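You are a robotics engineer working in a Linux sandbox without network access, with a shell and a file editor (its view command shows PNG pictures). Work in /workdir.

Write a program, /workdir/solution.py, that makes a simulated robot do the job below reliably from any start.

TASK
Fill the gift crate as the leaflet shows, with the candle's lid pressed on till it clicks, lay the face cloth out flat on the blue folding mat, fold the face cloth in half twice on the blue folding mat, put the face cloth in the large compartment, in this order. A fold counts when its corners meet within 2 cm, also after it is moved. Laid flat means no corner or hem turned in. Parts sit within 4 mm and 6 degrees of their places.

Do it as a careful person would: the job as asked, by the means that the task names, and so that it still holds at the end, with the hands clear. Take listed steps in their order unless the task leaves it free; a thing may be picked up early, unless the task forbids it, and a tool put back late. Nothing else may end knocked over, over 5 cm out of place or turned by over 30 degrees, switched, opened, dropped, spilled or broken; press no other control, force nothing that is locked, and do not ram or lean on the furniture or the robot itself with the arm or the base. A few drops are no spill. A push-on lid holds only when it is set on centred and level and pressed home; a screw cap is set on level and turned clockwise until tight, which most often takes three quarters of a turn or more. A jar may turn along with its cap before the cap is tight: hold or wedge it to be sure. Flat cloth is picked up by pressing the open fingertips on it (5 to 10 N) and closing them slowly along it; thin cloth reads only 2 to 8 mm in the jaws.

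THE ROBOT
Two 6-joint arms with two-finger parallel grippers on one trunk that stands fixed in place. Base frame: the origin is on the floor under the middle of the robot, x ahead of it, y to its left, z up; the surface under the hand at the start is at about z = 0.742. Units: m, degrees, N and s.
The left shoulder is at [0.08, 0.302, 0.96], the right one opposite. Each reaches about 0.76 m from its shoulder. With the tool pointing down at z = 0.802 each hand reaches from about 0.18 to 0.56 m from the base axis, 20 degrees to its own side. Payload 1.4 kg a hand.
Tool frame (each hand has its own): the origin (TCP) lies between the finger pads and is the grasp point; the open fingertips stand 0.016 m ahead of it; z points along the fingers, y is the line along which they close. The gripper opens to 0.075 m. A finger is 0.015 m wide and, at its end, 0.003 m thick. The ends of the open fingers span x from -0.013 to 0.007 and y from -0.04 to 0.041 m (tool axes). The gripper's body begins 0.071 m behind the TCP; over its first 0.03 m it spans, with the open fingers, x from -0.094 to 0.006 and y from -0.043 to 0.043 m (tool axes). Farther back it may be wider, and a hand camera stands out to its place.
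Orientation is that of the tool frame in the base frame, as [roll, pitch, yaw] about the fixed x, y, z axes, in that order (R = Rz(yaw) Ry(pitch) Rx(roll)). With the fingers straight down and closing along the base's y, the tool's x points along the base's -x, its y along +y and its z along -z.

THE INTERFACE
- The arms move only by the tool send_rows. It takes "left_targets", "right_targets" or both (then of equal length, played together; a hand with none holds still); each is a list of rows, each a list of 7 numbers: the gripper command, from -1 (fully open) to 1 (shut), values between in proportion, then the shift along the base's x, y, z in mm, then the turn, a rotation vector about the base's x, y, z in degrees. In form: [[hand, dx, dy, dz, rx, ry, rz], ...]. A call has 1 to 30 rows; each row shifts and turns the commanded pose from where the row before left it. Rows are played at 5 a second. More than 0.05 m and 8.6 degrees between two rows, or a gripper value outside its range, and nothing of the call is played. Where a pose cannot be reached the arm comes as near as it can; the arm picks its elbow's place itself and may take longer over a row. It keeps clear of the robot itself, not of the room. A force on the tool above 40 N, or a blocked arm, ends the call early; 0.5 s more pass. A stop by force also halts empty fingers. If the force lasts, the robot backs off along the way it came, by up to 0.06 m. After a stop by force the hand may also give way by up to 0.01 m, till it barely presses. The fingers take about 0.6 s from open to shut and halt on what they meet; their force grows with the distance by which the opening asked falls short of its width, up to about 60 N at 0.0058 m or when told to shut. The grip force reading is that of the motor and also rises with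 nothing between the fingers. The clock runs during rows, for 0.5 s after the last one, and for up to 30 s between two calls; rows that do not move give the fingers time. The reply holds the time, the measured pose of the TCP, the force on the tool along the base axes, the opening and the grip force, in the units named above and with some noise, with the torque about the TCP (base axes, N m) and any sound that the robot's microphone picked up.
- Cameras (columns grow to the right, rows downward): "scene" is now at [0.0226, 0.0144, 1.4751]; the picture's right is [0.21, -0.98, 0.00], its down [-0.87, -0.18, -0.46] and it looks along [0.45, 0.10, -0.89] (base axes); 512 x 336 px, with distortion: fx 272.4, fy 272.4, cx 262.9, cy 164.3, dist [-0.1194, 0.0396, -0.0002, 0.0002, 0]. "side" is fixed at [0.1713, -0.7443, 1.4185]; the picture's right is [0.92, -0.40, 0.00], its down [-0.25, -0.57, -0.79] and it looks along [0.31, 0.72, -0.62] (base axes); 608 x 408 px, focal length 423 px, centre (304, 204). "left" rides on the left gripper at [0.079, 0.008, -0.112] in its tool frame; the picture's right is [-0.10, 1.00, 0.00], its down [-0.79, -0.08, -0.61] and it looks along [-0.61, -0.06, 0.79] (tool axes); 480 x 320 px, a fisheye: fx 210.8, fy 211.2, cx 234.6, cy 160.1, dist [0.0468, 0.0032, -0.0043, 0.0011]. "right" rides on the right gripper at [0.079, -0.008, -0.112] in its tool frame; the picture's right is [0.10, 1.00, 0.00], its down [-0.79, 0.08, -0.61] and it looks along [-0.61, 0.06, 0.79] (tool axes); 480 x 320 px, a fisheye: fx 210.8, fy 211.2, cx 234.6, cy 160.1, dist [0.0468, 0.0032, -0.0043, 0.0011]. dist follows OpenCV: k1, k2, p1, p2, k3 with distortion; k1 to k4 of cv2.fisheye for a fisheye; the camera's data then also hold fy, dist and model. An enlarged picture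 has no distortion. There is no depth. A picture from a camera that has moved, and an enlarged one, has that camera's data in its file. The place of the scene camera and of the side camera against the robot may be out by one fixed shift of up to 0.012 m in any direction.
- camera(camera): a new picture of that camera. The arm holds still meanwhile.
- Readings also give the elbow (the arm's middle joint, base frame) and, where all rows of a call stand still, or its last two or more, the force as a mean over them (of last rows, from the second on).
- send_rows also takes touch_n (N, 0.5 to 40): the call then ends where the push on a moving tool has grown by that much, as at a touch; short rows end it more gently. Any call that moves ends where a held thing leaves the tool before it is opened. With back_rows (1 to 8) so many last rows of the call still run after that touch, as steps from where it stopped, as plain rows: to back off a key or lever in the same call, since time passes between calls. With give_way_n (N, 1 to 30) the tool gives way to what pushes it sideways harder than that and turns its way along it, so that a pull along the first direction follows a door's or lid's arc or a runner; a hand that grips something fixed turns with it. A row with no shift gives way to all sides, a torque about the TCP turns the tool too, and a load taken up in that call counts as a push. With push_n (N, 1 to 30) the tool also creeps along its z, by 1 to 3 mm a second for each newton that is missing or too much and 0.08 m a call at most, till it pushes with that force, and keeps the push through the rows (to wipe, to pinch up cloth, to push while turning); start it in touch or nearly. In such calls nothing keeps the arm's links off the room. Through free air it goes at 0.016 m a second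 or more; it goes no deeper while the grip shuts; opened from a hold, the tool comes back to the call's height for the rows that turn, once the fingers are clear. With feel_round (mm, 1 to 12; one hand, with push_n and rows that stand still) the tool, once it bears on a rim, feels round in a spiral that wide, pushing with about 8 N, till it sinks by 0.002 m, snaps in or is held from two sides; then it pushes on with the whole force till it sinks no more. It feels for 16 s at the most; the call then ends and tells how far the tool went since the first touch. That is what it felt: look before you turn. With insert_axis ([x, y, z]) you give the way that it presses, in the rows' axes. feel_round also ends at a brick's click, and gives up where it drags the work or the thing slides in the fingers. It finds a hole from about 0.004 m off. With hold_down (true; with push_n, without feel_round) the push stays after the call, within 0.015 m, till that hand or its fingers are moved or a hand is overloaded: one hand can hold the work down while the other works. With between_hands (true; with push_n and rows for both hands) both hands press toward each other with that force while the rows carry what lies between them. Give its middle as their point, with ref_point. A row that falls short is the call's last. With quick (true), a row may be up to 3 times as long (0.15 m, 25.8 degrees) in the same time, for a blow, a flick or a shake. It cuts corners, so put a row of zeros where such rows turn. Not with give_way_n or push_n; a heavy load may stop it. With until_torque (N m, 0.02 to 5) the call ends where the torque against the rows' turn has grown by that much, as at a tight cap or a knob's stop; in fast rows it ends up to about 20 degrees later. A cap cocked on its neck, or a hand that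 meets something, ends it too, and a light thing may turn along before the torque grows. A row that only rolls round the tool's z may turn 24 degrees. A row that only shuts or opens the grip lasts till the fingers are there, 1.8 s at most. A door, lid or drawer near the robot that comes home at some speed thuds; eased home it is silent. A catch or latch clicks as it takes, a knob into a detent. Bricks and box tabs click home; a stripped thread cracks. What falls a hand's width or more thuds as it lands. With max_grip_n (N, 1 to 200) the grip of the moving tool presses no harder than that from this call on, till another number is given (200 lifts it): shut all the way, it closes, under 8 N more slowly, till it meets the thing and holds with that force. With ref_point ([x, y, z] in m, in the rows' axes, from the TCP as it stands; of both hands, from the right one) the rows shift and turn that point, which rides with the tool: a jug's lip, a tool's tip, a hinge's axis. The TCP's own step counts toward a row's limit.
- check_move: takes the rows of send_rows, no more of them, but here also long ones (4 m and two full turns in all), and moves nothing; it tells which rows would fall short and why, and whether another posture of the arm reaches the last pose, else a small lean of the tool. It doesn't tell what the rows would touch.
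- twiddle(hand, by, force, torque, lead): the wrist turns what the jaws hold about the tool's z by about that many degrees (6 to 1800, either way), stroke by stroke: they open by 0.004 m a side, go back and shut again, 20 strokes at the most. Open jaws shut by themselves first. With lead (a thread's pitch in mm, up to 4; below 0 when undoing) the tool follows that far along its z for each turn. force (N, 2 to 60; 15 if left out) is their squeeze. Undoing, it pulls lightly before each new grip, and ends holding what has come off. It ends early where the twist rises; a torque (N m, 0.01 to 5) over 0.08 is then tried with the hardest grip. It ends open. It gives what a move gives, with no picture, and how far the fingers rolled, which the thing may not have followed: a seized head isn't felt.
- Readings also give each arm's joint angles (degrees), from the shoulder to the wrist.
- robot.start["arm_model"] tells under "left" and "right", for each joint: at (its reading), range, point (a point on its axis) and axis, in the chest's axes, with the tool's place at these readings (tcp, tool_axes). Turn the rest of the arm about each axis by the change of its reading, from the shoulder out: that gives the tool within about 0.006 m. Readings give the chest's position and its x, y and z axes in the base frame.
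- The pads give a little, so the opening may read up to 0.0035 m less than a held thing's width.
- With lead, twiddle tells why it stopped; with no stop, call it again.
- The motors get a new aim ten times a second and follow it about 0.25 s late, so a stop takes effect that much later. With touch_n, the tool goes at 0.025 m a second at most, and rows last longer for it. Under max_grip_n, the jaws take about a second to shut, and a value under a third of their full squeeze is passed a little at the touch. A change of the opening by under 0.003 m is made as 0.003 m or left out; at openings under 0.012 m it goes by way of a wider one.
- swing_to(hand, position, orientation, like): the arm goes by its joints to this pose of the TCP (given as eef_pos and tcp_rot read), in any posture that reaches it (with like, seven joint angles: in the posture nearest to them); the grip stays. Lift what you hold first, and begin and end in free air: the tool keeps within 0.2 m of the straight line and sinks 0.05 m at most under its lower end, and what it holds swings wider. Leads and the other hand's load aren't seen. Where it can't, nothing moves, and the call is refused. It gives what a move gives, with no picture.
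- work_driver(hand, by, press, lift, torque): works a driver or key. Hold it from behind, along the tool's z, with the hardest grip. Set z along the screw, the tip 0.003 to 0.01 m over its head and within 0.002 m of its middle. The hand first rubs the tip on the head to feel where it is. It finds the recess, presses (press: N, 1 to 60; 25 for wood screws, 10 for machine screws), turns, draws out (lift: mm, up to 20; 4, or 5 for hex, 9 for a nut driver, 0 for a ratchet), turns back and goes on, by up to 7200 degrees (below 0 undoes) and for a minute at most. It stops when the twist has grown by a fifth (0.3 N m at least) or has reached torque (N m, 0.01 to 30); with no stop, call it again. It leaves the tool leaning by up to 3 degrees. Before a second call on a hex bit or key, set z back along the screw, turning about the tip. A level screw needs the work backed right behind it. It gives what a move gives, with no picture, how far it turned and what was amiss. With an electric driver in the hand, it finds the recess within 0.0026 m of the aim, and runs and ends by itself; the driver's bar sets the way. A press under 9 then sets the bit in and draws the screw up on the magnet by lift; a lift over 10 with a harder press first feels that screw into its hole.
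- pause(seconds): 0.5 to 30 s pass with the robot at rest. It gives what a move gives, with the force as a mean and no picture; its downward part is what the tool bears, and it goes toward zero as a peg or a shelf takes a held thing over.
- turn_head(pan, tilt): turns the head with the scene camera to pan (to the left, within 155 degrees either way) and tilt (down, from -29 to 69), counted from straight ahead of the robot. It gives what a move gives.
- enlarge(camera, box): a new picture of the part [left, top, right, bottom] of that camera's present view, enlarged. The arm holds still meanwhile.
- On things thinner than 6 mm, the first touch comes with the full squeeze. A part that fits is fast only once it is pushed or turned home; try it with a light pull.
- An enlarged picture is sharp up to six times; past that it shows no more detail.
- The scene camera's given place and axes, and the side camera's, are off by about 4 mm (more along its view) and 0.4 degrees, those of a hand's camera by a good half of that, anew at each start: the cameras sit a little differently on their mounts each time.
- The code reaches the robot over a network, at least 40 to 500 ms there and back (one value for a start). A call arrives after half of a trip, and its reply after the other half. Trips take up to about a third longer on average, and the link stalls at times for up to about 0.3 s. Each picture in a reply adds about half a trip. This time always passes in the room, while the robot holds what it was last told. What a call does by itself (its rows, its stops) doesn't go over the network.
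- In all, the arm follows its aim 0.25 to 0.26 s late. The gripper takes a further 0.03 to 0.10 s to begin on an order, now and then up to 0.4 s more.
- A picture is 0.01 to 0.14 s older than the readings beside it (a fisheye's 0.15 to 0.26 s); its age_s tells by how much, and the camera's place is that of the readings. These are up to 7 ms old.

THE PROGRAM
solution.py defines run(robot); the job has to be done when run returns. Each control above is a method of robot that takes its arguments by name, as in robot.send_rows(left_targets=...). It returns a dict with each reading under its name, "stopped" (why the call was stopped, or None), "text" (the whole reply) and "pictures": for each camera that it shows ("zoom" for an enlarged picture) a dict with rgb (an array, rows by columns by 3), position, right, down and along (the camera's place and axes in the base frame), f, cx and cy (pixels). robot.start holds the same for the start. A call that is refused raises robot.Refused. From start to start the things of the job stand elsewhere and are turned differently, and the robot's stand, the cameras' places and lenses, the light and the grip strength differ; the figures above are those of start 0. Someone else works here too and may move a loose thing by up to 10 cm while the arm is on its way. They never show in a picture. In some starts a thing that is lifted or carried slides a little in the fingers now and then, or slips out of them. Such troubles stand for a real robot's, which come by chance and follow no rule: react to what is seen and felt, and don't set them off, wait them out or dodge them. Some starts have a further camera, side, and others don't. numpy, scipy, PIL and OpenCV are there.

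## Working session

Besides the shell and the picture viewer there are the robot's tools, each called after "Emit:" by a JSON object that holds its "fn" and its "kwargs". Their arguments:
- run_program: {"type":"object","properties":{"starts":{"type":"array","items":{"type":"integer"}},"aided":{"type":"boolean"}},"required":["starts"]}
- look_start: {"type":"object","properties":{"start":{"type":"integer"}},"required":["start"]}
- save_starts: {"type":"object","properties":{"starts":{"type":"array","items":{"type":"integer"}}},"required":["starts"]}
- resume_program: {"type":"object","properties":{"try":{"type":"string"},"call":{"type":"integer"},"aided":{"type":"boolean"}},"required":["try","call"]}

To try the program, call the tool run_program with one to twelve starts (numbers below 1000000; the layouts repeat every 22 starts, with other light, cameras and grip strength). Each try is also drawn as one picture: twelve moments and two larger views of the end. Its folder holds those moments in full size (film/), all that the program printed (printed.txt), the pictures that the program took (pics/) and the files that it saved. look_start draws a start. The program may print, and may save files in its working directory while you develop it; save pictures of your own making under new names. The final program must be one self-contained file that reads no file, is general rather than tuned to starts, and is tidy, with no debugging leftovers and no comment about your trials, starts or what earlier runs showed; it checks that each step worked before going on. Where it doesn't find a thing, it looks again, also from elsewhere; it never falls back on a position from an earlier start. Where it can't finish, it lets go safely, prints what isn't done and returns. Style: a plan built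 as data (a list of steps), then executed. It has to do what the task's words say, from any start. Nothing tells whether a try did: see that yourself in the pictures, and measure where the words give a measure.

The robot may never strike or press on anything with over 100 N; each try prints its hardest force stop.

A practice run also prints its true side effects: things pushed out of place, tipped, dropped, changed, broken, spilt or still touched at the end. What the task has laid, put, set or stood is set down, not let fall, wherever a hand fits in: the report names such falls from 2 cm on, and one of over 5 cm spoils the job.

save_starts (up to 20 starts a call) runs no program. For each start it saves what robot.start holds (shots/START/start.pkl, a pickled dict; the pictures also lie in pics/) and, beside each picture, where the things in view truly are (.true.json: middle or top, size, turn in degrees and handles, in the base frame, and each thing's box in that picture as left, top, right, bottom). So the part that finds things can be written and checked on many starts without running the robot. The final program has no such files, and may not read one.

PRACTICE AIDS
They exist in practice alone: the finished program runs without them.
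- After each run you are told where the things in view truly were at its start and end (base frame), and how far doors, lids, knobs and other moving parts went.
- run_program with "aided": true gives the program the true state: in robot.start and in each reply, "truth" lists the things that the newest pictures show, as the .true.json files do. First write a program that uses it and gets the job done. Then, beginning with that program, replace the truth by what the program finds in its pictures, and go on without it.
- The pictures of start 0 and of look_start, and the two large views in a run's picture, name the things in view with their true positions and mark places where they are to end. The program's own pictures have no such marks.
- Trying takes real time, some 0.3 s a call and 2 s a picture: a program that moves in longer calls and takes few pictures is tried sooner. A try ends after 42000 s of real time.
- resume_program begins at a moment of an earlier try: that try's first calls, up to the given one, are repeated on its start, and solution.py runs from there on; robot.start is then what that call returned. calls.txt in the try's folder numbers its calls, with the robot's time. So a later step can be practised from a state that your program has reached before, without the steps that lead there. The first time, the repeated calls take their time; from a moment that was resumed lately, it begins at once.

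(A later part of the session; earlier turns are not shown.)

```bash
cd /workdir; cat src/g_crate.py; cat dev/job.py dev/instr.py dev/x.py dev/rig.py
```

```text
# ---------------------------------------------------------------- filling the crate

@dataclass
class Fit:
    """Where a part belongs in its host's frame, how deep it goes in, and the slant in degrees with which it enters."""
    host: str
    place: Pose
    depth: float
    slant: float


FITS = {"divider": Fit("crate", level((0.066, 0, 0.005), 90), 0.041, 2.5),
        "insert": Fit("crate", level((0.102, 0, 0.005), -90), 0.041, 2.5),
        "lid": Fit("candle", Pose((0, 0, 0.033)), 0.011, 0),
        **{name: Fit("insert", Pose((x / 1000, 0, 0.006)), 0.020, 8) for name, (x, _) in HOLES.items()}}

GRIP_FORCE = 30
LID_FORCE = 28


class Packer:
    """Puts the parts in their places. The right hand seats them; what it can't take as it lies goes by way of the mat."""

    def __init__(self, bench):
        self.bench, self.rig, self.parts = bench, bench.rig, bench.parts

    def pack(self, name):
        part, trouble = self.parts[name], None
        for _ in range(9):
            try:
                if trouble:
                    self.bench.find(self.parts["crate"])
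                    self.bench.find(part)
                trouble = None
                if not self.is_home(part):
                    self.advance(part)
                if self.is_home(part):
                    part.seated = True
                    return
            except Failed as failure:
                trouble = failure
                print(f"{name}: {trouble}")
                self.free_hands()
        raise trouble or Failed(f"the {name} does not sit in its place")

    def goal(self, part):
        fit = FITS[part.name]
        return self.parts[fit.host].pose @ fit.place

    def is_home(self, part):
        off = self.goal(part).inv() @ part.pose
        turn = 0 if part.round else abs(wrap(off.yaw, 180 if part.name == "divider" else 360))
        return norm(off(part.middle) - part.middle) < 0.0045 and abs(off.p[2]) < 0.003 and max(off.lean, turn) < 6

    def stages(self, part):
        """Poses on a free spot of the mat that both hands reach well."""
        mat, things = self.bench.mat, self.bench.things(part)
        spots = mat([(x, y, 0) for x in np.arange(-0.11, 0.1, 0.02) for y in np.arange(-0.1, 0.1, 0.02)])
        room = np.min([thing.distance(spots + 0.01 * UP) for thing in things], 0)
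        spot = spots[np.argmin(norm(spots[:, :2] - (0.37, 0)) - 3 * np.minimum(room, 0.11))]
        poses = [level(spot, yaw) for yaw in ([0] if part.round else range(0, 360, 60))]
        if part.round and part.pose.lean > 45:
            poses += [pose.shifted(spot - TABLE_Z * UP) for pose in resting_poses(part, True)[::4]]
        return poses

    def advance(self, part):
        """Takes the part one stretch toward its place, or first slides what is out of reach nearer."""
        bench, fit, crate = self.bench, FITS[part.name], self.parts["crate"]
        planner = Planner(part, bench.arms, bench.things(part))
        if part.name == "divider":
            unhindered = Planner(part, bench.arms, [])
            if self.slide(crate, lambda pose: unhindered.rate("right", pose @ fit.place, fit.depth)[0].min()
                          + pose.angle_to(crate.pose) / 3):
                return
        if self.slide(part, planner.cost_to_take):
            return
        carry = planner.carry(self.goal(part), fit.depth, self.stages(part))
        if carry is None:
            raise Failed(f"there is no way to take the {part.name} as it lies")
        self.pick(part, carry)
        if carry.final:
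            self.seat(carry.arm, self.parts[fit.host].pose.inv() @ carry.place)
        else:
            self.set_down(carry.arm, carry.place)

    def approach(self, arm, part, grip, width):
        """Brings the hand over the grip and finds the part anew with the hand's own camera."""
        tool = part.pose @ grip
        centres, radii, _ = HAND_BALLS[arm.hand]
        rise = part.pose(part.hull)[:, 2].max() + 0.015 - (tool(centres)[:, 2] - radii).min()
        self.bench.travel({arm.hand: tool.raised(max(rise, 0.035))}, {arm.hand: width}, rest=1)
        view = self.rig.look(arm.hand, part.pose(part.hull) if part.round else None, 0.02)
        upright = part.round and part.pose.lean < 45
        sighting = track(view, part, part.pose, doubt(4, 2, 0.3, 0 if upright else 2), self.bench.things())
        if sighting.quality < LIKELY:
            raise Failed(f"the {part.name} is no longer where it was")
        self.bench.settle(part, sighting.pose)
        self.rig.steer(arm, (part.pose @ grip).raised(0.02))
        if self.rig.steer(arm, part.pose @ grip) or norm(arm.pose.p - (part.pose @ grip).p) > 0.007:
            raise Failed(f"the hand did not get to the {part.name}")

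    def slide(self, part, cost_at):
        """Draws the part over the table with shut fingertips, if that brings it into easier reach."""
        plan = plan_slide(part, self.bench.arms, self.bench.things(part), cost_at)
        if plan is None:
            return False
        arm, tool, shift, end = plan
        self.approach(arm, part, part.pose.inv() @ tool, 0.0)
        drawn = arm.aim.shifted(shift + 0.006 * unit(shift))
        self.rig.steer(arm, drawn, 0.07)
        self.rig.move({arm.hand: drawn.shifted(0.035 * UP - 0.004 * unit(shift))}, 0.12)
        self.bench.settle(part, end)
        self.bench.find(part)
        return True

    def pick(self, part, carry):
        arm, hold = carry.arm, carry.hold
        self.approach(arm, part, carry.grip, hold.width + hold.spare)
        self.rig.grip({arm.hand: 0.0}, max_grip_n=GRIP_FORCE)
        if not max(hold.width - 0.008, 0.0015) < arm.opening < hold.width + 0.004:
            raise Failed(f"the jaws did not close on the {part.name}")
        # the jaws centre the part and turn it square to themselves
        slack = (part.pose @ carry.grip).twist_to(arm.pose) * (1, 0, 1, 0, 1, 0)
        arm.load, arm.held = part, carry.grip.nudged(slack).inv()
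        self.rig.steer(arm, arm.pose.raised(0.016))

    def measure_load(self, arm, view, leeway):
        """Finds how the load truly lies in the jaws. It can slide along the pads and turn about their normal."""
        part, axes = arm.load, arm.pose.R
        guess = arm.pose @ arm.held
        swing = np.r_[np.cross(axes[:, 1], guess(part.middle) - arm.pose.p), axes[:, 1]] * np.radians(1.5)
        freedoms = np.array([np.r_[axes[:, 0], 0, 0, 0] / 1000, np.r_[axes[:, 2], 0, 0, 0] / 1000, swing])
        for size in (leeway, 4 * leeway):
            uncertainty = size ** 2 * freedoms.T @ freedoms + doubt(0.8, 0.8, 0.5, 0 if part.round else 0.7)
            sighting = track(view, part, guess, uncertainty, self.bench.things())
            if sighting.quality > LIKELY:
                part.pose, arm.held = sighting.pose, arm.pose.inv() @ sighting.pose
                return
        if arm.opening < 0.0015:
            raise Failed(f"the {part.name} has slipped out of the jaws")

    def look_at_load(self, arm, below):
        hull = (arm.pose @ arm.held)(arm.load.hull)
        return self.rig.look(arm.hand, np.r_[hull, below] if arm.load.round else None, 0.012)

    def set_down(self, arm, place):
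        self.bench.travel({arm.hand: place.raised(0.025) @ arm.held.inv()}, rest=1)
        self.measure_load(arm, self.look_at_load(arm, place.p[None]), 1.5)
        self.rig.steer(arm, place.raised(0.006) @ arm.held.inv())
        self.rig.steer(arm, place.raised(-0.001) @ arm.held.inv(), 0.03)
        self.let_go(arm)

    def let_go(self, arm):
        """Opens the jaws as far as there is room, and rises clear of what they held."""
        part, tool = arm.load, arm.pose
        part.pose, arm.load = tool @ arm.held, None
        widths = np.minimum(arm.opening + np.array([0.016, 0.012, 0.009, 0.006]), FULL_OPENING)
        things = self.bench.things() if part.holes else self.bench.things(part)
        room = hand_clearance(arm.hand, stack([tool] * len(widths)), widths, things)[0]
        self.rig.grip({arm.hand: widths[np.argmax(np.minimum(room, 0.001))]})
        self.rig.steer(arm, tool.raised(part.pose(part.hull)[:, 2].max() + 0.02 - tool(TIP)[2]), 0.15, rest=1)

    def free_hands(self):
        """After a mishap: sets down what is still held, and lifts both hands clear."""
        for arm in self.bench.arms.values():
            if arm.load and arm.opening < 0.0015:
                arm.load.pose, arm.load = None, None
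            if not arm.load and arm.width == 0:
                self.rig.grip({arm.hand: min(arm.opening + 0.012, FULL_OPENING)})
            if arm.pose.p[2] < 0.88:
                self.rig.move({arm.hand: arm.aim.raised(0.88 - arm.pose.p[2])}, 0.12)
            self.rig.take_bearings(arm)
        for arm in self.bench.arms.values():
            if arm.load:
                places = stack([level(self.stages(arm.load)[0].p, yaw) for yaw in range(0, 360, 10)])
                costs = awkwardness(arm, places @ arm.held.inv(), arm.opening + 0.016, self.bench.things(arm.load), 0.02)
                self.set_down(arm, places[costs.argmin()])

    def measure_host(self, view, host, leeway):
        sighting = track(view, host, host.pose, doubt(leeway, leeway / 2, 0.3, 0 if host.round else leeway / 3),
                         self.bench.things())
        if sighting.quality < 0.4:
            raise Failed(f"the {host.name} is no longer where it was")
        crate = self.parts["crate"]
        self.bench.settle(crate, sighting.pose @ host.pose.inv() @ crate.pose)

    def seat(self, arm, place):
        """Brings the load over its place in the host's frame, lines it up by eye, and lowers it home."""
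        part, fit = arm.load, FITS[arm.load.name]
        host = self.parts[fit.host]

        def tool(height):
            return (host.pose @ place).raised(height) @ arm.held.inv()

        def surroundings():
            return (host.pose @ place).p + fit.depth * UP + [(x, y, 0) for x in (-0.02, 0.02) for y in (-0.045, 0.045)]

        tallest = max(other.pose(other.hull)[:, 2].max() for other in self.parts.values() if other.seated or other is host)
        self.bench.travel({arm.hand: tool(tallest + 0.015 - (host.pose @ place).p[2])}, rest=1)
        for leeway, height in ((4, 0.009), (1.5, 0.004)):
            view = self.look_at_load(arm, surroundings())
            self.measure_load(arm, view, leeway / 2)
            self.measure_host(view, host, leeway)
            if awkwardness(arm, stack([tool(0.004)]), arm.opening, self.bench.things(part), fit.depth)[0] == np.inf:
                raise Failed(f"the {part.name} has shifted too far in the jaws")
            self.rig.steer(arm, tool(fit.depth + height), rest=1)
        if fit.slant:
            self.slant_in(arm, (host.pose @ place).raised(fit.depth), fit.slant)
        if part.name == "lid":
            self.rig.steer(arm, tool(fit.depth - 0.002), 0.03)
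            self.feel_in(arm, LID_FORCE)
        else:
            self.rig.steer(arm, tool(fit.depth - 0.009), 0.03, rest=1)
            if arm.pose.p[2] > tool(fit.depth - 0.005).p[2]:
                self.rig.steer(arm, tool(fit.depth + 0.001), 0.05)
                self.feel_in(arm, 10)
            else:
                self.rig.steer(arm, tool(-0.0015), 0.05)
        if arm.pose.p[2] > tool(fit.depth / 2).p[2]:
            raise Failed(f"the {part.name} did not go in")
        self.let_go(arm)
        self.rig.take_bearings(arm)
        view = self.rig.look(arm.hand, np.r_[part.pose(part.hull), surroundings()] if part.round else None, 0.012)
        self.measure_host(view, host, 2)
        sighting = track(view, part, host.pose @ place, doubt(1.5, 3, 2, 0 if part.round else 1), self.bench.things())
        if sighting.quality < 0.4:
            raise Failed(f"the {part.name} is not seen in its place")
        part.pose = sighting.pose

    def slant_in(self, arm, mouth, slant):
        """Dips one side of the load into the mouth, slides it against that side, and levels it."""
        part = arm.load
        low = unit(at_height(arm.pose.R[:, 0], 0)) if part.round else mouth.R[:, 0]
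        edge = mouth.p + low * part.half[0]
        turn = about(np.cross(UP, low), slant)
        slanted = Pose(edge + turn @ (mouth.p - edge), turn @ mouth.R)
        dip = part.half[0] * np.sin(np.radians(slant)) * UP
        for pose in (slanted.shifted(0.002 * UP - 0.0025 * low), slanted.shifted(-dip - 0.0025 * low),
                     slanted.shifted(-dip + 0.0015 * low), mouth.shifted(-dip + 0.0012 * low)):
            self.rig.steer(arm, pose @ arm.held.inv(), 0.04)

    def feel_in(self, arm, force):
        """Lets the hand feel round for the opening under its load and push the load in."""
        self.rig.play({arm.hand: []}, 5, push_n=force, feel_round=4, insert_axis=[0, 0, -1])
        self.rig.move({arm.hand: arm.aim.raised(max(arm.force[2] - 4, 0) / 2000)}, 0.05)
from instr import *
S=load(); globals().update({k:v for k,v in S.__dict__.items() if not k.startswith('__')})
START=int(os.getcwd().split('start')[-1]) if 'start' in os.getcwd() else 0
class Quit(BaseException): pass
def save_state(rec,b,extra=None):
    r=b.rig.robot; b.rig.robot=None
    pickle.dump((b,extra,rec.truth,rec.n),open('state_%d.pkl'%rec.n,'wb')); b.rig.robot=r; rec.log('CHECKPOINT',rec.n)
def begin(rec,seconds=1e9,troubles=99):
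    ctx={}; w=instrument(S,rec,ctx); t0=rec.clock; n=[0]
    def pr(*a):
        rec.log('PRINT',*a); n[0]+=1
        if n[0]>troubles: raise Quit
    S.print=pr
    def guard(*a,**k):
        if rec.clock-t0>seconds: raise Quit
    w(S.Rig,'call',pre=guard)
    if rec.start['clock']>1:
        b,extra=restore(rec); del b.robot; b.rig.robot=rec
    else: b=S.Bench(rec)
    ctx['bench']=b; rec.wrap=w; return b
def trial(fn):
    def f(rec):
        try: fn(rec)
        except Quit: rec.log('QUIT')
    return guarded(f)
ORDER=('divider','insert','lip balm','lotion','shower gel','candle','bath salts','lid')
"""dev logging by monkeypatching"""
from rig import *
NAMES={'crate':'gift crate','divider':'crate divider','insert':'cork insert','shower gel':'shower gel bottle','lotion':'lotion bottle','lip balm':'lip balm stick','bath salts':'bath salts jar','candle':'travel candle','lid':'candle lid'}
def instrument(S,rec,ctx):
    log=rec.log; S.print=lambda *a:log('PRINT',*a); tf=open('tracks.pkl','wb')
    mm=lambda v:(np.asarray(v)*1000).round(1)
    def verr(part,pose):
        t=rec.truth.get(NAMES[part.name]); b=ctx.get('bench')
        if t is None or b is None: return ''
        off=np.array(rec.truth['blue folding mat']['top']); p=b.mat.local(pose(part.middle))+off
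        y='' if part.round else ' yaw %.1f'%S.wrap(pose.yaw-b.mat.yaw-t['yaw']-90*(part.name=='crate'),180)
        return 'err %s%s lean %.1f/%s'%(mm(p-t['centre']),y,pose.lean,t['tilt'])
    tr=S.track
    def track(view,part,guess,unc,others=()):
        s=tr(view,part,guess,unc,others)
        if not ctx.get('quiet'):
            log('   track',part.name,'q %.2f'%s.quality,'moved',mm(s.pose(part.middle)-guess(part.middle)),'%.1f°'%guess.angle_to(s.pose),verr(part,s.pose))
            pickle.dump(dict(n=getattr(view,'n',None),cam=getattr(view,'cam',None),gains=getattr(view,'g',1),view=(view.pose.p,view.pose.R),part=part.name,guess=(guess.p,guess.R),unc=unc,pose=(s.pose.p,s.pose.R),q=s.quality,others={o.name:(o.pose.p,o.pose.R) for o in others if o.pose is not None}),tf); tf.flush()
        return s
    S.track=track
    sp=S.spot
    def spot(view,part,others,fallen=False):
        ctx['quiet']=1; s=sp(view,part,others,fallen); ctx['quiet']=0
        if s and s.quality>.4: log('   spot',part.name,fallen,'q %.2f'%s.quality,verr(part,s.pose))
        return s
    S.spot=spot
    def wrapm(cls,name,pre=None,post=None):
        f=getattr(cls,name)
        def g(self,*a,**k):
            if pre: pre(self,*a,**k)
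            r=f(self,*a,**k)
            if post: post(r,self,*a,**k)
            return r
        setattr(cls,name,g)
    def tag(v,self,camera,*a,**k): v.n=rec.n; v.cam=camera; v.g=self.gains[camera]
    wrapm(S.Rig,'look',post=tag)
    def st(r,self,arm,pose,*a,**k):
        log('   steer',arm.hand[0],'z %.4f off'%pose.p[2],mm(arm.pose.p-pose.p),np.degrees(S.rotvec(arm.pose.R@pose.R.T)).round(1),'F',arm.force.round(),'o',arm.opening)
    wrapm(S.Rig,'steer',post=st)
    wrapm(S.Rig,'grip',post=lambda r,self,w,*a,**k:log('   grip',{h:(round(float(x),4),self.arms[h].opening,self.reply.get(h+'_grasp_force')) for h,x in w.items()}))
    def lag(r,self,t,*a,**k):
        for h in t: a=self.arms[h]; log('   travel',h[0],t[h].p.round(3),'m %.1f'%a.margin(t[h]),'lag',np.degrees(a.chain.inverse(a.command)[0]-a.chain.inverse(a.reading)[0]).round(2),'o',a.opening)
    wrapm(S.Bench,'travel',post=lag)
    def att(T): return 'hd %.0f tilt %.0f'%(S.bearing(np.cross(T.R[:,1],S.UP)),np.degrees(np.arctan2(-T.R[2,0],-T.R[2,2])))
    wrapm(S.Packer,'pick',pre=lambda self,part,c:log(' PICK',part.name,c.arm.hand,att(part.pose@c.grip),'->',att(c.place@c.grip),'tip',mm(c.hold.tool(S.TIP)),'w',c.hold.width,'final',c.final))
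    for n in('seat','set_down','free_hands','let_go','slant_in'): wrapm(S.Packer,n,pre=lambda *a,n=n,**k:log(' '+n.upper()))
    wrapm(S.Packer,'feel_in',pre=lambda self,arm,*a:log(' FEEL',arm.pose.p),post=lambda r,self,arm,*a:log('   felt',arm.pose.p,arm.force))
    wrapm(S.Bench,'find',pre=lambda self,p:log(' FIND',p.name))
    wrapm(S.Packer,'pack',pre=lambda self,n:log('PACK',n),post=lambda r,self,n:log('HOME',n,mm((self.goal(self.parts[n]).inv()@self.parts[n].pose).p),{k:v for k,v in rec.truth.get(NAMES[n],{}).items() if k not in('name','size','box')}))
    ps=S.plan_slide
    def plan_slide(part,*a):
        r=ps(part,*a)
        if r: log(' SLIDE',part.name,r[0].hand,mm(part.pose.local(r[1](S.TIP))),r[1].R[:,2].round(2),mm(r[2]),'to',r[3].p.round(3),round(r[3].yaw))
        return r
    S.plan_slide=plan_slide
    return wrapm
from job import *
@trial
def run(rec):
    b=begin(rec,330,3)
    if START%2:
        for n in HOLES: FITS[n].slant=0
    b.calibrate(); k=Packer(b)
    rec.log(rec.check_move(right_targets=[[0,0,0,1,0,0,0]])['text'],b.arms['right'].command.p)
    for n in ORDER:
        if n in('divider','lip balm'): b.survey()
        k.pack(n); save_state(rec,b)
"""dev helpers: load src as one module, record calls, replay them"""
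import os
for k in('OMP_NUM_THREADS','OPENBLAS_NUM_THREADS'): os.environ[k]='1'
import glob,sys,types,pickle,time,traceback,numpy as np,cv2
np.set_printoptions(precision=4,suppress=True,linewidth=200)
def load(src='/workdir/src'):
    m=types.ModuleType('sol'); sys.modules['sol']=m
    for f in sorted(glob.glob(src+'/*.py')): exec(compile(open(f).read(),f,'exec'),m.__dict__)
    return m
def pack(r):
    r=dict(r); r['pictures']={k:{**p,'rgb':cv2.imencode('.png',p['rgb'],[cv2.IMWRITE_PNG_COMPRESSION,1])[1]} for k,p in r['pictures'].items()}; return r
def unpack(r):
    r=dict(r); r['pictures']={k:{**p,'rgb':cv2.imdecode(p['rgb'],1)} for k,p in r['pictures'].items()}; return r
class Rec:
    def __init__(s,robot):
        s.r=robot; s.start=robot.start; s.Refused=robot.Refused; s.n=0; s.clock=s.start.get('clock',0); s.truth={}
        s.f=open('calls.pkl','wb'); s.t=open('log.txt','w'); s.t0=time.time(); s._save('start',{},s.start)
    def _save(s,name,k,r):
        for t in r.get('truth',[]): s.truth[t['name']]=t
        pickle.dump((name,k,{**pack(r),'n':s.n}),s.f); s.f.flush()
    def log(s,*a): print(f'[{s.n} {s.clock:.0f}s]',*a,file=s.t,flush=True)
    def __getattr__(s,name):
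        if name.startswith('__'): raise AttributeError(name)
        def f(**k):
            r=getattr(s.r,name)(**k); s.n+=1; s.clock=r.get('clock',s.clock); s._save(name,k,r)
            extra=[l for l in r['text'].split('\n') if not l.startswith(('left_','right_','clock','chest','head','left joints','right joints','taken','stops so far','stopped in')) and 'times; it' not in l]
            if r['stopped'] or extra: s.log('  !',name,r['stopped'],extra)
            return r
        return f
def calls(d):
    f=open(d+'/calls.pkl','rb'); o=[]
    while True:
        try: o.append(pickle.load(f))
        except Exception: return o
def guarded(fn):
    def run(robot):
        rec=Rec(robot)
        try: fn(rec)
        except Exception: rec.log(traceback.format_exc()); print('EXC',traceback.format_exc()[-200:])
        rec.log('END wall %.0f cpu %.0f'%(time.time()-rec.t0,time.process_time()))
    return run

class Replay:
    """stands in for Rec, answering from a recording"""
    def __init__(s,d):
        s.C=calls(d); s.n=0; s.truth={}; s.start=s._get(); s.Refused=RuntimeError; s.clock=0
    def _get(s):
        r=unpack(s.C[s.n][2])
        for t in r.get('truth',[]): s.truth[t['name']]=t
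        return r
    def log(s,*a): pass
    def __getattr__(s,name):
        if name.startswith('__'): raise AttributeError(name)
        def f(**k):
            s.n+=1; assert s.C[s.n][0]==name,(s.n,name,s.C[s.n][0]); return s._get()
        return f
def checkpoint(rec,g,extra,name=None):
    r=g.robot; g.robot=None
    pickle.dump((g,extra,rec.truth,rec.n),open(name or 'state_%d.pkl'%rec.n,'wb')); g.robot=r; rec.log('CHECKPOINT',rec.n)
def restore(rec):
    """finds the checkpoint whose readings match robot.start"""
    best=None
    for f in glob.glob('/workdir/runs/*/state_*.pkl'):
        d=os.path.dirname(f); n=int(f.split('_')[-1][:-4])
        try: t=[float(l.split()[1]) for l in open(d+'/calls.txt') if l.split()[0]==str(n)][0]
        except Exception: continue
        if d.split('start')[-1]!=os.getcwd().split('start')[-1]: continue
        e=abs(t-rec.start['clock'])
        if best is None or e<best[0]: best=(e,f)
    g,extra,truth,n=pickle.load(open(best[1],'rb')); g.robot=rec; rec.n=n; rec.truth={**truth,**rec.truth}; rec.log('restored',best)
    return g,extra
```

```bash
cd /workdir; cut -c1-210 runs/012_start25/log.txt | head -150
```

```text
[20 18s]   ! check_move None ['every row is in reach']
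[20 18s] every row is in reach [ 0.3574 -0.0331  0.865 ]
[24 22s]    spot crate False q 0.71 err [ 0.3  0.1 -0.5] yaw -0.0 lean 0.0/0
[24 22s]    spot crate False q 0.81 err [ 0.2  0.2 -0.6] yaw -0.0 lean 0.0/0
[24 22s]    spot divider False q 0.75 err [-0.3  0.5 -0.2] yaw 0.3 lean 0.0/0
[24 22s]    spot insert False q 0.87 err [-0.6  0.  -0.2] yaw -0.1 lean 0.0/0
[24 22s]    spot insert False q 0.87 err [-0.3  0.2 -0.5] yaw 0.2 lean 0.0/0
[24 22s]    spot shower gel False q 0.80 err [ 0.2  0.3 -0.3] lean 0.0/0
[24 22s]    spot lotion False q 0.77 err [-0.1  0.5 -0.2] lean 0.0/0
[24 22s]    spot lotion False q 0.78 err [ 0.   0.4 -0.2] lean 0.0/0
[24 22s]    spot lip balm False q 0.77 err [ 0.2  0.4 -0.3] lean 0.0/0
[24 22s]    spot lip balm False q 0.80 err [ 0.1  0.6 -0.3] lean 0.0/0
[24 22s]    spot bath salts False q 0.84 err [ 0.5  0.5 -0.4] lean 0.0/0
[24 22s]    spot candle False q 0.87 err [-0.   0.3 -0.4] lean 0.0/0
[24 22s]    spot candle False q 0.88 err [ 0.   0.2 -0.4] lean 0.0/0
[24 22s]    spot lid False q 0.95 err [0.4 0.1 0.4] lean 0.0/0
[24 22s]    spot lid False q 0.87 err [ 0.5 -0.   0.4] lean 0.0/0
[24 22s] PACK divider
[24 22s]  PICK divider right hd 8 tilt -0 -> hd 91 tilt -0 tip [-4.  0. 36.] w 0.006 final True
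[25 27s]    travel r [ 0.359 -0.33   0.83 ] m 43.2 lag [ 0.02  0.15  0.18 -0.61  0.53  0.55] o 0.0284
[26 27s]    track divider q 0.82 moved [-2.3 -3.4  0.2] 0.3° err [-2.6 -2.9 -0. ] yaw 0.1 lean 0.2/0
[27 28s]    steer r z 0.8155 off [-2.2 -0.1  0. ] [0.2 0.6 0. ] F [ 0. -0. -0.] o 0.0284
[28 29s]    steer r z 0.7955 off [-0.7 -0.6 -1.2] [0.  0.1 0. ] F [-0. -1.  1.] o 0.0284
[29 31s]    grip {'right': (0.0, 0.0052, 31.2)}
[30 32s]    steer r z 0.8094 off [ 0.4 -0.2 -1.6] [-0.2 -0.5 -0. ] F [ 1.  0. -2.] o 0.0052
[30 32s]  SEAT
[31 36s]    travel r [ 0.496 -0.174  0.849] m 22.8 lag [ 0.1   0.23  0.02  0.04  0.19 -0.17] o 0.0052
[32 36s]    track divider q 0.62 moved [ 0.5  0.  -2.5] 0.5° err [ 0.8 -3.  -0.3] yaw -0.4 lean 0.8/0
[32 36s]    track crate q 0.88 moved [ 0.  -1.7 -0.3] 0.4° err [ 0.2 -1.4 -1. ] yaw 0.1 lean 0.4/0
[33 37s]    steer r z 0.8450 off [ 0.2  0.3 -1.1] [0.1 0.3 0.1] F [-3. -1. -0.] o 0.0052
[34 37s]    track divider q 0.60 moved [-0.3  0.1 -0.3] 0.4° err [ 0.7 -1.3 -0.9] yaw 0.5 lean 0.3/1
[34 37s]    track crate q 0.89 moved [0.6 1.3 0.3] 0.3° err [ 0.9 -0.1 -0.6] yaw 0.3 lean 0.6/0
[35 38s]    steer r z 0.8407 off [ 1.3  0.7 -0.8] [ 0.3 -0.2  0.3] F [-4. -2.  0.] o 0.0052
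[35 38s]  SLANT_IN
[36 39s]    steer r z 0.8429 off [ 0.7  1.4 -0.6] [ 0.3 -0.1  0.2] F [-4. -1. -1.] o 0.0052
[37 40s]    steer r z 0.8367 off [ 0.2 -2.2  1.4] [-0.6  0.2 -0.4] F [-2.  0. -0.] o 0.0052
[38 41s]    steer r z 0.8367 off [-0.3 -1.  -2.7] [-0.1  0.1 -0.1] F [-5. -2.  1.] o 0.0052
[39 42s]    steer r z 0.8326 off [ 0.4 -1.9 -0.2] [-0.5 -0.2 -0.2] F [ 3.  1. -2.] o 0.0052
[40 43s]    steer r z 0.8277 off [ 0.  -0.5  0. ] [-0.  -0.   0.1] F [-1. -1.  1.] o 0.0052
[41 45s]    steer r z 0.7942 off [-0.8  0.5  2.3] [0.1 0.4 0. ] F [-0. -1.  5.] o 0.0052
[41 45s]  LET_GO
[42 46s]    grip {'right': (0.0212, 0.0212, 0.0)}
[43 47s]    steer r z 0.8325 off [ 0.  -0.5  1. ] [-0.  -0.1 -0.1] F [ 1. -0. -1.] o 0.0212
[44 47s]    track crate q 0.90 moved [-1.  -0.4  1.6] 0.2° err [-0.2 -0.5  1. ] yaw 0.4 lean 0.6/0
[44 47s]    track divider q 0.91 moved [-1.  -0.1  2.3] 1.5° err [-0.1 -1.1  2.3] yaw 0.4 lean 1.7/0
[44 47s] HOME divider [-0.2  1.7  2.3] {'centre': [0.495, -0.179, 0.772], 'yaw': 90.0, 'tilt': 0, 'foot_top_z': [0.746, 0.798]}
[44 47s] CHECKPOINT 44
[44 47s] PACK insert
[44 47s]  PICK insert right hd 4 tilt 25 -> hd 30 tilt 25 tip [-8.   0.8 16. ] w 0.037 final False
[45 51s]    travel r [ 0.628 -0.221  0.805] m 12.9 lag [ 0.08  0.8  -0.98  0.    0.29  0.72] o 0.0472
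[46 51s]    track insert q 0.95 moved [ 2.6  0.3 -0.6] 0.5° err [ 2.   0.3 -0.8] yaw 0.0 lean 0.5/0
[47 52s]    steer r z 0.7896 off [-1.1  0.2 -1.9] [0.  0.6 0.2] F [-5. -1. -0.] o 0.0472
[48 54s]    steer r z 0.7696 off [-4.4 -1.  -3.2] [-0.1  0.6 -0.4] F [-1. -1.  5.] o 0.0471
[49 55s]    grip {'right': (0.0, 0.0307, 29.3)}
[50 56s]    steer r z 0.7831 off [-0.1  0.8 -1.5] [ 0.  -0.1  0. ] F [ 1.  0. -3.] o 0.0307
[50 56s]  SET_DOWN
[51 60s]    travel r [0.373 0.047 0.795] m 37.5 lag [-0.06  0.19  0.08 -0.93  0.33  0.21] o 0.0307
[52 60s]    track insert q 0.94 moved [ 1.  -0.2  0.3] 0.5° err [0.7 1.  0.4] yaw -0.1 lean 0.2/1
[53 61s]    steer r z 0.7757 off [-2.1 -1.3 -1.5] [-0.2  0.2 -0. ] F [ 0. -0.  1.] o 0.0307
[54 62s]    steer r z 0.7687 off [-0.5  0.1  0.7] [ 0.2 -0.1  0.1] F [-3. -0.  3.] o 0.0307
[54 62s]  LET_GO
[55 63s]    grip {'right': (0.0467, 0.0466, 0.1)}
[56 64s]    steer r z 0.8023 off [2.3 1.8 2. ] [ 0.6 -0.4 -0.2] F [ 0. -0. -2.] o 0.0467
[56 64s]  PICK insert right hd 30 tilt 10 -> hd 1 tilt 10 tip [-8.  -2.1 16. ] w 0.037 final True
[57 66s]    travel r [0.371 0.046 0.807] m 25.3 lag [-0.13  0.31 -0.35  0.93 -0.44 -0.38] o 0.0467
[58 66s]    track insert q 0.93 moved [-2.4 -1.1  0.6] 0.2° err [-2.9  0.   0.2] yaw -0.3 lean 0.1/0
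[59 67s]    steer r z 0.7930 off [ 0.4 -0.6  0.7] [-0.2 -0.1 -0.2] F [0. 1. 1.] o 0.0467
[60 68s]    steer r z 0.7730 off [0.2 1.9 0.7] [ 0.3 -0.3  0.3] F [-1.  2.  0.] o 0.0467
[61 70s]    grip {'right': (0.0, 0.0307, 28.3)}
[62 70s]    steer r z 0.7882 off [ 0.1  0.9 -1.8] [ 0.2 -0.2  0. ] F [ 0.  0. -2.] o 0.0307
[62 70s]  SEAT
[63 73s]    travel r [ 0.531 -0.165  0.846] m 16.3 lag [-0.18  0.6  -1.11  0.43 -0.02 -0.32] o 0.0307
[64 73s]    track insert q 0.94 moved [ 3.  -0.7 -0.1] 0.5° err [ 0.4  3.  -0.2] yaw 0.0 lean 0.8/0
[64 73s]    track crate q 0.75 moved [-0.   2.  -1.5] 0.0° err [-0.2  1.5 -0.5] yaw 0.4 lean 0.6/0
[65 75s]    steer r z 0.8244 off [2.2 1.  1.4] [ 0.  -0.5  0.2] F [1. 1. 0.] o 0.0307
[66 75s]    track insert q 0.94 moved [ 0.1  0.  -0. ] 0.1° err [ 0.5  3.3 -1.1] yaw 0.5 lean 0.8/0
[66 75s]    track crate q 0.81 moved [-0.   0.6 -0.4] 0.1° err [-0.2  2.2 -0.9] yaw 0.4 lean 0.5/0
[67 76s]    steer r z 0.8190 off [-0.1  0.1 -1.5] [-0.1  0.  -0.1] F [-3. -1.  0.] o 0.0307
[67 76s]  SLANT_IN
[68 77s]    steer r z 0.8215 off [ 1.4 -1.4  0.2] [-0.  -0.4 -0.2] F [ 1. -0. -1.] o 0.0307
[69 78s]    steer r z 0.8154 off [1.6 0.6 1.5] [ 0.4 -0.6  0.4] F [0. 0. 1.] o 0.0307
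[70 79s]    steer r z 0.8154 off [ 2.2 -0.3 -0.5] [ 0.1 -0.5  0.1] F [1. 1. 1.] o 0.0307
[71 80s]    steer r z 0.8109 off [0.3 0.8 1.2] [ 0.3 -0.3  0.3] F [-5. -1. -0.] o 0.0307
[72 82s]    steer r z 0.8060 off [ 2.7  0.5 -2.3] [-0.3 -0.4 -0.4] F [-3. -1.  0.] o 0.0307
[73 83s]    steer r z 0.7725 off [ 1.  -0.2  1.6] [ 0.  -0.4  0.2] F [ 1. -1.  6.] o 0.0307
[73 83s]  LET_GO
[74 85s]    grip {'right': (0.0467, 0.0467, 0.0)}
[75 86s]    steer r z 0.8059 off [2.5 0.8 1.1] [ 0.2 -0.4  0. ] F [ 1. -1. -1.] o 0.0467
[76 86s]    track crate q 0.81 moved [-0.7 -0.3  1.6] 0.2° err [-0.9  1.8  0.7] yaw 0.2 lean 0.5/0
[76 86s]    track insert q 0.90 moved [1.  0.3 0.8] 0.3° err [-0.9  2.5  0.5] yaw 0.4 lean 0.6/0
[76 86s] HOME insert [-0.3  1.   0.8] {'centre': [0.533, -0.18, 0.759], 'yaw': -90.0, 'tilt': 0, 'foot_top_z': [0.746, 0.772]}
[76 86s] CHECKPOINT 76
[80 90s]    spot crate False q 0.65 err [ 0.4 -5.1 -0.6] yaw 0.1 lean 0.0/0
[80 90s]    spot crate False q 0.71 err [ 0.3  0.4 -0.6] yaw 0.0 lean 0.0/0
[80 90s]    spot shower gel False q 0.80 err [ 0.2  0.3 -0.3] lean 0.0/0
[80 90s]    spot lotion False q 0.77 err [-0.1  0.6 -0.2] lean 0.0/0
[80 90s]    spot lotion False q 0.80 err [ 0.1  0.4 -0.2] lean 0.0/0
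[80 90s]    spot lip balm False q 0.78 err [ 0.3  0.4 -0.3] lean 0.0/0
[80 90s]    spot lip balm False q 0.80 err [ 0.1  0.6 -0.3] lean 0.0/0
[80 90s]    spot bath salts False q 0.83 err [ 0.4  0.5 -0.3] lean 0.0/0
[80 90s]    spot candle False q 0.87 err [-0.   0.3 -0.4] lean 0.0/0
[80 90s]    spot candle False q 0.88 err [ 0.   0.2 -0.4] lean 0.0/0
[80 90s]    spot lid False q 0.95 err [0.4 0.2 0.4] lean 0.0/0
[80 90s]    spot lid False q 0.92 err [ 0.6 -0.   0.4] lean 0.0/0
[80 90s] PACK lip balm
[80 90s]  PICK lip balm right hd 30 tilt 55 -> hd 11 tilt 55 tip [ 6.5  0.  50. ] w 0.018 final True
[81 98s]    travel r [0.656 0.054 0.838] m 11.3 lag [-0.    0.36 -0.25 -0.57  0.57  0.47] o 0.0347
[82 98s]    track lip balm q 0.73 moved [ 1.1 -0.3  1.7] 0.2° err [1.2 0.2 1.4] lean 0.2/0
[83 98s]    steer r z 0.8222 off [-1.3 -1.5  0.3] [-0.3  0.2 -0.1] F [-1.  0.  0.] o 0.0347
[84 100s]    steer r z 0.8022 off [ 0.4 -0.8  0.1] [ 0.3 -0.3  0. ] F [-1. -1.  1.] o 0.0347
[85 101s]    grip {'right': (0.0, 0.0169, 28.7)}
[86 102s]    steer r z 0.8180 off [3.2 3.  7.6] [ 0.7 -1.2  0.1] F [ 2. -0. -2.] o 0.0169
[86 102s]  SEAT
[87 104s]    travel r [ 0.531 -0.165  0.875] m 49.7 lag [ 0.14 -0.4   0.07 -0.87  0.53  0.67] o 0.0169
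[88 104s]    track lip balm q 0.70 moved [-1.3 -0.6  0.3] 0.5° err [-0.4  1.2 -1.7] lean 1.2/1
[88 104s]    track insert q 0.92 moved [-0.4  1.1 -0.5] 0.6° err [-0.1  1.9 -1.3] yaw -0.3 lean 0.3/0
[89 106s]    steer r z 0.8400 off [-1.1 -0.6 -2.5] [0.1 0.3 0.1] F [-0. -0.  1.] o 0.0169
[90 106s]    track lip balm q 0.64 moved [-0.9 -0.3 -0.1] 0.8° err [-1.5  1.2 -3.1] lean 1.1/0
[90 106s]    track insert q 0.00 moved [0. 0. 0.] 0.0° err [-0.1  1.9 -1.3] yaw -0.3 lean 0.3/0
[90 106s] PRINT lip balm: the insert is no longer where it was
[90 106s]  FREE_HANDS
[91 107s]  SET_DOWN
[92 110s]    travel r [0.377 0.04  0.827] m 45.8 lag [-0.32 -0.01 -0.27 -0.51 -0.05  0.23] o 0.0169
[93 110s]    track lip balm q 0.80 moved [0.5 0.1 0.2] 1.4° err [-1.   0.1 -1.1] lean 0.8/1
[94 111s]    steer r z 0.8083 off [-1.1 -2.5 -3.1] [-0.5  0.3 -0.1] F [-1. -3.  1.] o 0.0169
[95 112s]    steer r z 0.8013 off [-1.2  2.2 -0.1] [-0.   0.1  0.1] F [-1. -2.  1.] o 0.0169
[95 112s]  LET_GO
[96 113s]    grip {'right': (0.0329, 0.0329, 0.1)}
[97 114s]    steer r z 0.8397 off [-1.7  2.1  0.1] [ 0.6 -0.3  0.1] F [ 0. -0. -2.] o 0.0329
[97 114s]  FIND crate
[99 119s]    track crate q 0.82 moved [ 1.1 -2.3 -0.3] 0.5° err [ 0.9  0.1 -1.9] yaw 0.0 lean 0.3/0
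[99 119s]  FIND lip balm
[100 119s]    track lip balm q 0.92 moved [ 3.8 -2.   0.5] 0.0° err [ 0.5  0.2 -0.6] lean 0.1/0
[100 119s]  PICK lip balm right hd 50 tilt 15 -> hd 21 tilt 15 tip [-1.1  0.  50. ] w 0.018 final True
[101 124s]    travel r [0.379 0.039 0.841] m 27.8 lag [-0.07 -0.04  0.03 -0.32  0.44  0.43] o 0.0329
[102 124s]    track lip balm q 0.80 moved [-0.1  0.9  1.7] 0.3° err [0.4 1.1 1. ] lean 0.1/0
[103 125s]    steer r z 0.8278 off [-0.5 -0.6  0.9] [-0.2  0.2  0.1] F [ 0. -0.  1.] o 0.0329
[104 126s]    steer r z 0.8078 off [ 0.9 -0.6 -1.3] [-0.   0.  -0.1] F [-0. -1.  2.] o 0.0329
[105 128s]    grip {'right': (0.0, 0.017, 28.7)}
[106 129s]    steer r z 0.8208 off [ 3.5  2.5 -0.6] [ 0.5 -0.5 -0.1] F [-0.  0. -1.] o 0.017
[106 129s]  SEAT
[107 132s]    travel r [ 0.532 -0.165  0.875] m 19.5 lag [-0.01  0.19 -0.22 -0.04 -0.29 -0.35] o 0.017
[108 132s]    track lip balm q 0.75 moved [-0.4 -0.4  0.3] 1.2° err [-1.1  1.5 -0.3] lean 0.7/1
[108 132s]    track insert q 0.95 moved [-1.9  1.8  0.4] 0.5° err [-1.   2.2 -1.2] yaw 0.7 lean 0.4/0
[109 133s]    steer r z 0.8413 off [-1.1 -0.5 -2.4] [0.1 0.1 0.1] F [-1.  0.  1.] o 0.017
[110 133s]    track lip balm q 0.78 moved [-0.7 -0.4  0.6] 0.5° err [-1.2  1.   0.3] lean 0.3/1
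[110 133s]    track insert q 0.94 moved [ 1.6 -0.2  0.3] 0.3° err [ 0.6  2.  -0.9] yaw 0.5 lean 0.7/0
[111 135s]    steer r z 0.8359 off [ 1.3  0.8 -1.3] [ 0.  -0.4  0.1] F [-4. -1.  0.] o 0.017
[112 136s]    steer r z 0.8229 off [0.4 0.4 8.5] [ 0.1 -0.3 -0.2] F [-5. -1. 13.] o 0.017
[113 137s]    steer r z 0.8329 off [ 0.6 -0.5 -1.1] [ 0.2 -0.2 -0.1] F [-4. -1.  8.] o 0.017
```

```bash
cd /workdir; cat dev/tr.py dev/lag2.py dev/show.py dev/mock.py; cat solution.py
```

```text
"""tr.py cols scale 012_23:calls ... : overlays of the logged fits (RE=1: refit with current code)"""
import sys; sys.path.insert(0,'/workdir/dev')
from job import *
from show import sheet
_C={}
def run_calls(d):
    if d not in _C: _C.clear(); _C[d]={c[2]['n']:c for c in calls('/workdir/runs/'+d.replace('_','_start'))}
    return _C[d]
def fits(d):
    f=open('/workdir/runs/'+d.replace('_','_start')+'/tracks.pkl','rb'); o=[]
    while True:
        try: o.append({**pickle.load(f),'d':d})
        except Exception: return o
def view_of(t):
    r=unpack(run_calls(t['d'])[t['n']][2]); v=View(list(r['pictures'].values())[0],t['gains']); v.pose=Pose(*t['view']); v.truth={x['name']:x for x in r.get('truth',[])}; return v
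def world_of(t):
    P=make_parts(); P['holder']=Part("holder","",[box(45,25,(0,17))])
    for n,p in t['others'].items():
        if n in P: P[n].pose=Pose(*p)
    return P
def overlay(v,part,pose,others=(),im=None):
    if im is None: im=(np.clip(v.rgb,0,1)*255).astype(np.uint8).copy()
    others=[o for o in others if o is not part and o.pose is not None]
    p,_=part.edges(pose,v.pose.p,others); u=v.project(p); u=u[v.contains(u,4)&~v.lookup(v.fingers,u)]
    sl,gaps=edge_profiles(v,part,pose,others,np.zeros((6,6)))[:2]
    if sl is None: return im
    for (x,y),g in zip(u,gaps[:,gaps.shape[1]//2]): cv2.circle(im,(int(x*8+.5),int(y*8+.5)),7,(0,255,255) if abs(g)<1.3 else (255,0,0),-1,cv2.LINE_AA,3)
    return im
if __name__=='__main__':
    cols=int(sys.argv[1]); sc=float(sys.argv[2]); ims={}
    for a in sys.argv[3:]:
        d,sel=(a+':1-9999').split(':')[:2]
        for t in fits(d):
            if any(int(p.split('-')[0])<=t['n']<=int(p.split('-')[-1]) for p in sel.split(',')):
                v=view_of(t); P=world_of(t); k=f"{d} #{t['n']}"; pose=Pose(*t['pose'])
                if os.environ.get('RE'): pose=track(v,P[t['part']],Pose(*t['guess']),t['unc'],P.values()).pose
                ims[k]=overlay(v,P[t['part']],pose,P.values(),ims.get(k))
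    sheet(list(ims.items()),'/workdir/view/a.png',cols,int(480*sc),int(320*sc)); print(len(ims))
import sys; sys.path.insert(0,'/workdir/dev')
from job import *
def moves(d,h='right'):
    C=calls(d); a=Arm(h,unpack(C[0][2])); cmd=a.reading; o=[]; q=a.chain.inverse(a.reading)[0]; t=0
    for name,k,r in C[1:]:
        if name=='swing_to' and k['hand']==h:
            cmd=read_pose({h+'_eef_pos':k['position'],h+'_tcp_rot':k['orientation']},h)
        if name in('camera','enlarge') and k['camera']==h and o:
            p=list(r['pictures'].values())[0]; P=Pose(p['position'],orthonormal(np.c_[p['right'],p['down'],p['along']]))
            q=a.chain.inverse(P@a.nominal_mount.inv())[0]; o[-1]['qp']=np.degrees(q)
        if h+'_eef_pos' not in r: continue
        q1=a.chain.inverse(read_pose(r,h))[0]
        if h+'_targets' in k and (r['stopped'] or 'push_n' in k or 'out of reach' in r['text']): cmd=None
        if cmd is not None:
            path=[a.chain.inverse(cmd)[0]]
            for x in k.get(h+'_targets',[]):
                cmd=Pose(cmd.p+np.array(x[1:4])/1000,rotation(np.radians(x[4:]))@cmd.R); path.append(a.chain.inverse(cmd)[0])
            o.append(dict(n=r['n'],name=name,path=np.degrees(path),q0=np.degrees(q),q1=np.degrees(q1),F=r[h+'_wrist_force'],dt=r['clock']-t,p=cmd.p))
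        q=q1; t=r['clock']
    return o
if __name__=='__main__':
    for m in moves('/workdir/runs/012_start23'):
        if 31<m['n']<80: print(m['n'],len(m['path'])-1,'%.1f'%m['dt'],' | '.join('%6.2f %6.2f %5.2f'%(m['path'][-1,j]-m['path'][0,j],m['q1'][j]-m['q0'][j],m['path'][-1,j]-m['q1'][j]) for j in(1,2,3,4)),(m['qp']-m['q1'])[1:5].round(2) if 'qp' in m else '')
# show.py rundir out cols scale calls(e.g. 5-20,33)
import sys; sys.path.insert(0,'/workdir/dev')
from rig import *
def sheet(ims,out,cols,w=512,h=340):
    M=np.zeros((h*((len(ims)+cols-1)//cols),w*cols,3),np.uint8)
    for k,(n,im) in enumerate(ims):
        s=min(w/im.shape[1],h/im.shape[0]); im=cv2.resize(im,(int(im.shape[1]*s),int(im.shape[0]*s)),interpolation=cv2.INTER_AREA if s<1 else cv2.INTER_CUBIC)
        cv2.putText(im,str(n),(3,14),0,.5,(255,255,255),3);cv2.putText(im,str(n),(3,14),0,.5,(255,0,0),1)
        M[k//cols*h:k//cols*h+im.shape[0],k%cols*w:k%cols*w+im.shape[1]]=im
    cv2.imwrite(out,M[...,::-1])
if __name__=='__main__':
    cols=int(sys.argv[1]); sc=float(sys.argv[2]); ims=[]
    for a in sys.argv[3:]:
        d,sel=(a+':1-9999').split(':')[:2]; C=calls('/workdir/runs/'+d.replace('_','_start'))
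        for part in sel.split(','):
            x=[int(v) for v in part.split('-')]
            for j,c in enumerate(C):
                i=c[2].get('n',j)
                if x[0]<=i<=x[-1]:
                    for k,p in unpack(c[2])['pictures'].items(): ims.append((f'{d} #{i}',p['rgb']))
    sheet(ims,'/workdir/view/a.png',cols,int(512*sc),int(340*sc)); print(len(ims))
"""kinematic dry run with perfect perception"""
import sys; sys.path.insert(0,'/workdir/dev')
from instr import *
import json
from scipy.spatial.transform import Rotation as Rot
def layout(i):
    T={}
    for f in glob.glob(f'/workdir/shots/{i}/pics/*.true.json'):
        for t in json.load(open(f))['things']: T[t['name']]=t
    return T
class Mock:
    Refused=RuntimeError
    def __init__(s,S,i,verbose):
        s.S=S; s.start=pickle.load(open(f'/workdir/shots/{i}/start.pkl','rb')); s.n=0; s.clock=0; s.truth={}; s.v=verbose; s.i=i
        s.P={h:S.read_pose(s.start,h) for h in S.HANDS}; s.o={h:.075 for h in S.HANDS}; s.stop={h:0 for h in S.HANDS}; s.worst=1
    def log(s,*a):
        t=' '.join(str(x) for x in a)
        if s.v or any(k in t for k in('SLIDE','PRINT','HIT')): print(s.i,'[%d %.0f]'%(s.n,s.clock),t)
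    def reply(s):
        r=dict(stopped=None,text='sound: click',pictures={})
        for h,P in s.P.items(): r.update({h+'_eef_pos':P.p,h+'_tcp_rot':Rot.from_matrix(P.R).as_euler('xyz',True),h+'_opening':s.o[h],h+'_wrist_force':[0,0,0],h+'_joint angles':0})
        return r
    def send_rows(s,**k):
        S=s.S; s.n+=1
        for h in S.HANDS:
            for r in k.get(h+'_targets',[]):
                assert S.norm(np.array(r[1:4]))<=50 and S.norm(np.array(r[4:]))<=8.6,r
                s.P[h]=S.Pose(s.P[h].p+np.array(r[1:4])/1000,S.rotation(np.radians(r[4:]))@s.P[h].R); s.o[h]=max((1-r[0])*.0375,s.stop[h])
                a=s.b.arms[h]; T=a.pose_at(a.chain.inverse(s.P[h])[0])
                for t in s.b.things(a.load):
                    f,b=S.hand_clearance(h,S.stack([T]),s.o[h],[t]); l=S.gaps_to([t],(T@a.held)(a.load.hull),0).min() if a.load and t.name not in('holder','candle') else 1
                    if min(f[0],b[0],l)<-.0025: s.log('HIT',h,t.name,f,b,l)
        s.clock+=.5+.2*max(len(k.get(h+'_targets',[])) for h in S.HANDS)
        if 'feel_round' in k: s.P['right']=s.P['right'].raised(-.008)
        return s.reply()
    def swing_to(s,**k): return s.reply()
def dry(i,verbose=False,shift=0):
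    S=load(); T=layout(i); m=Mock(S,i,verbose); b=m.b=S.Bench(m); os.chdir('/tmp')
    for a in b.arms.values(): a.errors[9]=shift/1000; a.errors[3]=np.radians(shift/4.4)
    S.DEAD_BAND[:]=-np.inf
    S.track=lambda v,p,g,u,o=():S.Sighting(g,u,1.)
    S.Rig.look=lambda *a,**k:types.SimpleNamespace(pose=S.Pose())
    w=instrument(S,m,{}); b.mat=S.level(T['blue folding mat']['top'])
    w(S.Packer,'pick',pre=lambda self,p,c:m.stop.__setitem__(c.arm.hand,c.hold.width))
    w(S.Packer,'let_go',post=lambda r,self,a:m.stop.__setitem__(a.hand,0))
    for n,p in b.parts.items(): t=T[NAMES[n]]; p.pose=S.level(S.at_height(t['centre'],t['foot_top_z'][0]),t['yaw']+90*(n=='crate'))
    b.fixtures['holder'].pose=b.parts['divider'].pose.at_height(.74); b.fixtures['heap'].pose=S.level(S.at_height(T['face cloth']['centre'],.74))
    b.fixtures['leaflet'].pose=S.level(b.mat([.29,0,0]))@S.Pose(R=S.about(S.EY,15))
    b.rig.move(S.PARKED); k=S.Packer(b); t=time.process_time()
    try:
        for n in('divider','insert','lip balm','lotion','shower gel','candle','bath salts','lid'): k.pack(n)
    except S.Failed as e: print('FAILED',e)
    print(i,'clock %.0f cpu %.1f'%(m.clock,time.process_time()-t))
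if __name__=='__main__':
    if len(sys.argv)>2: dry(int(sys.argv[2]),True,float(sys.argv[1]))
    else:
        for i in range(22): dry(i,False,float(sys.argv[1]))
import sys; sys.path.insert(0,'/workdir/dev')
from x import run
```

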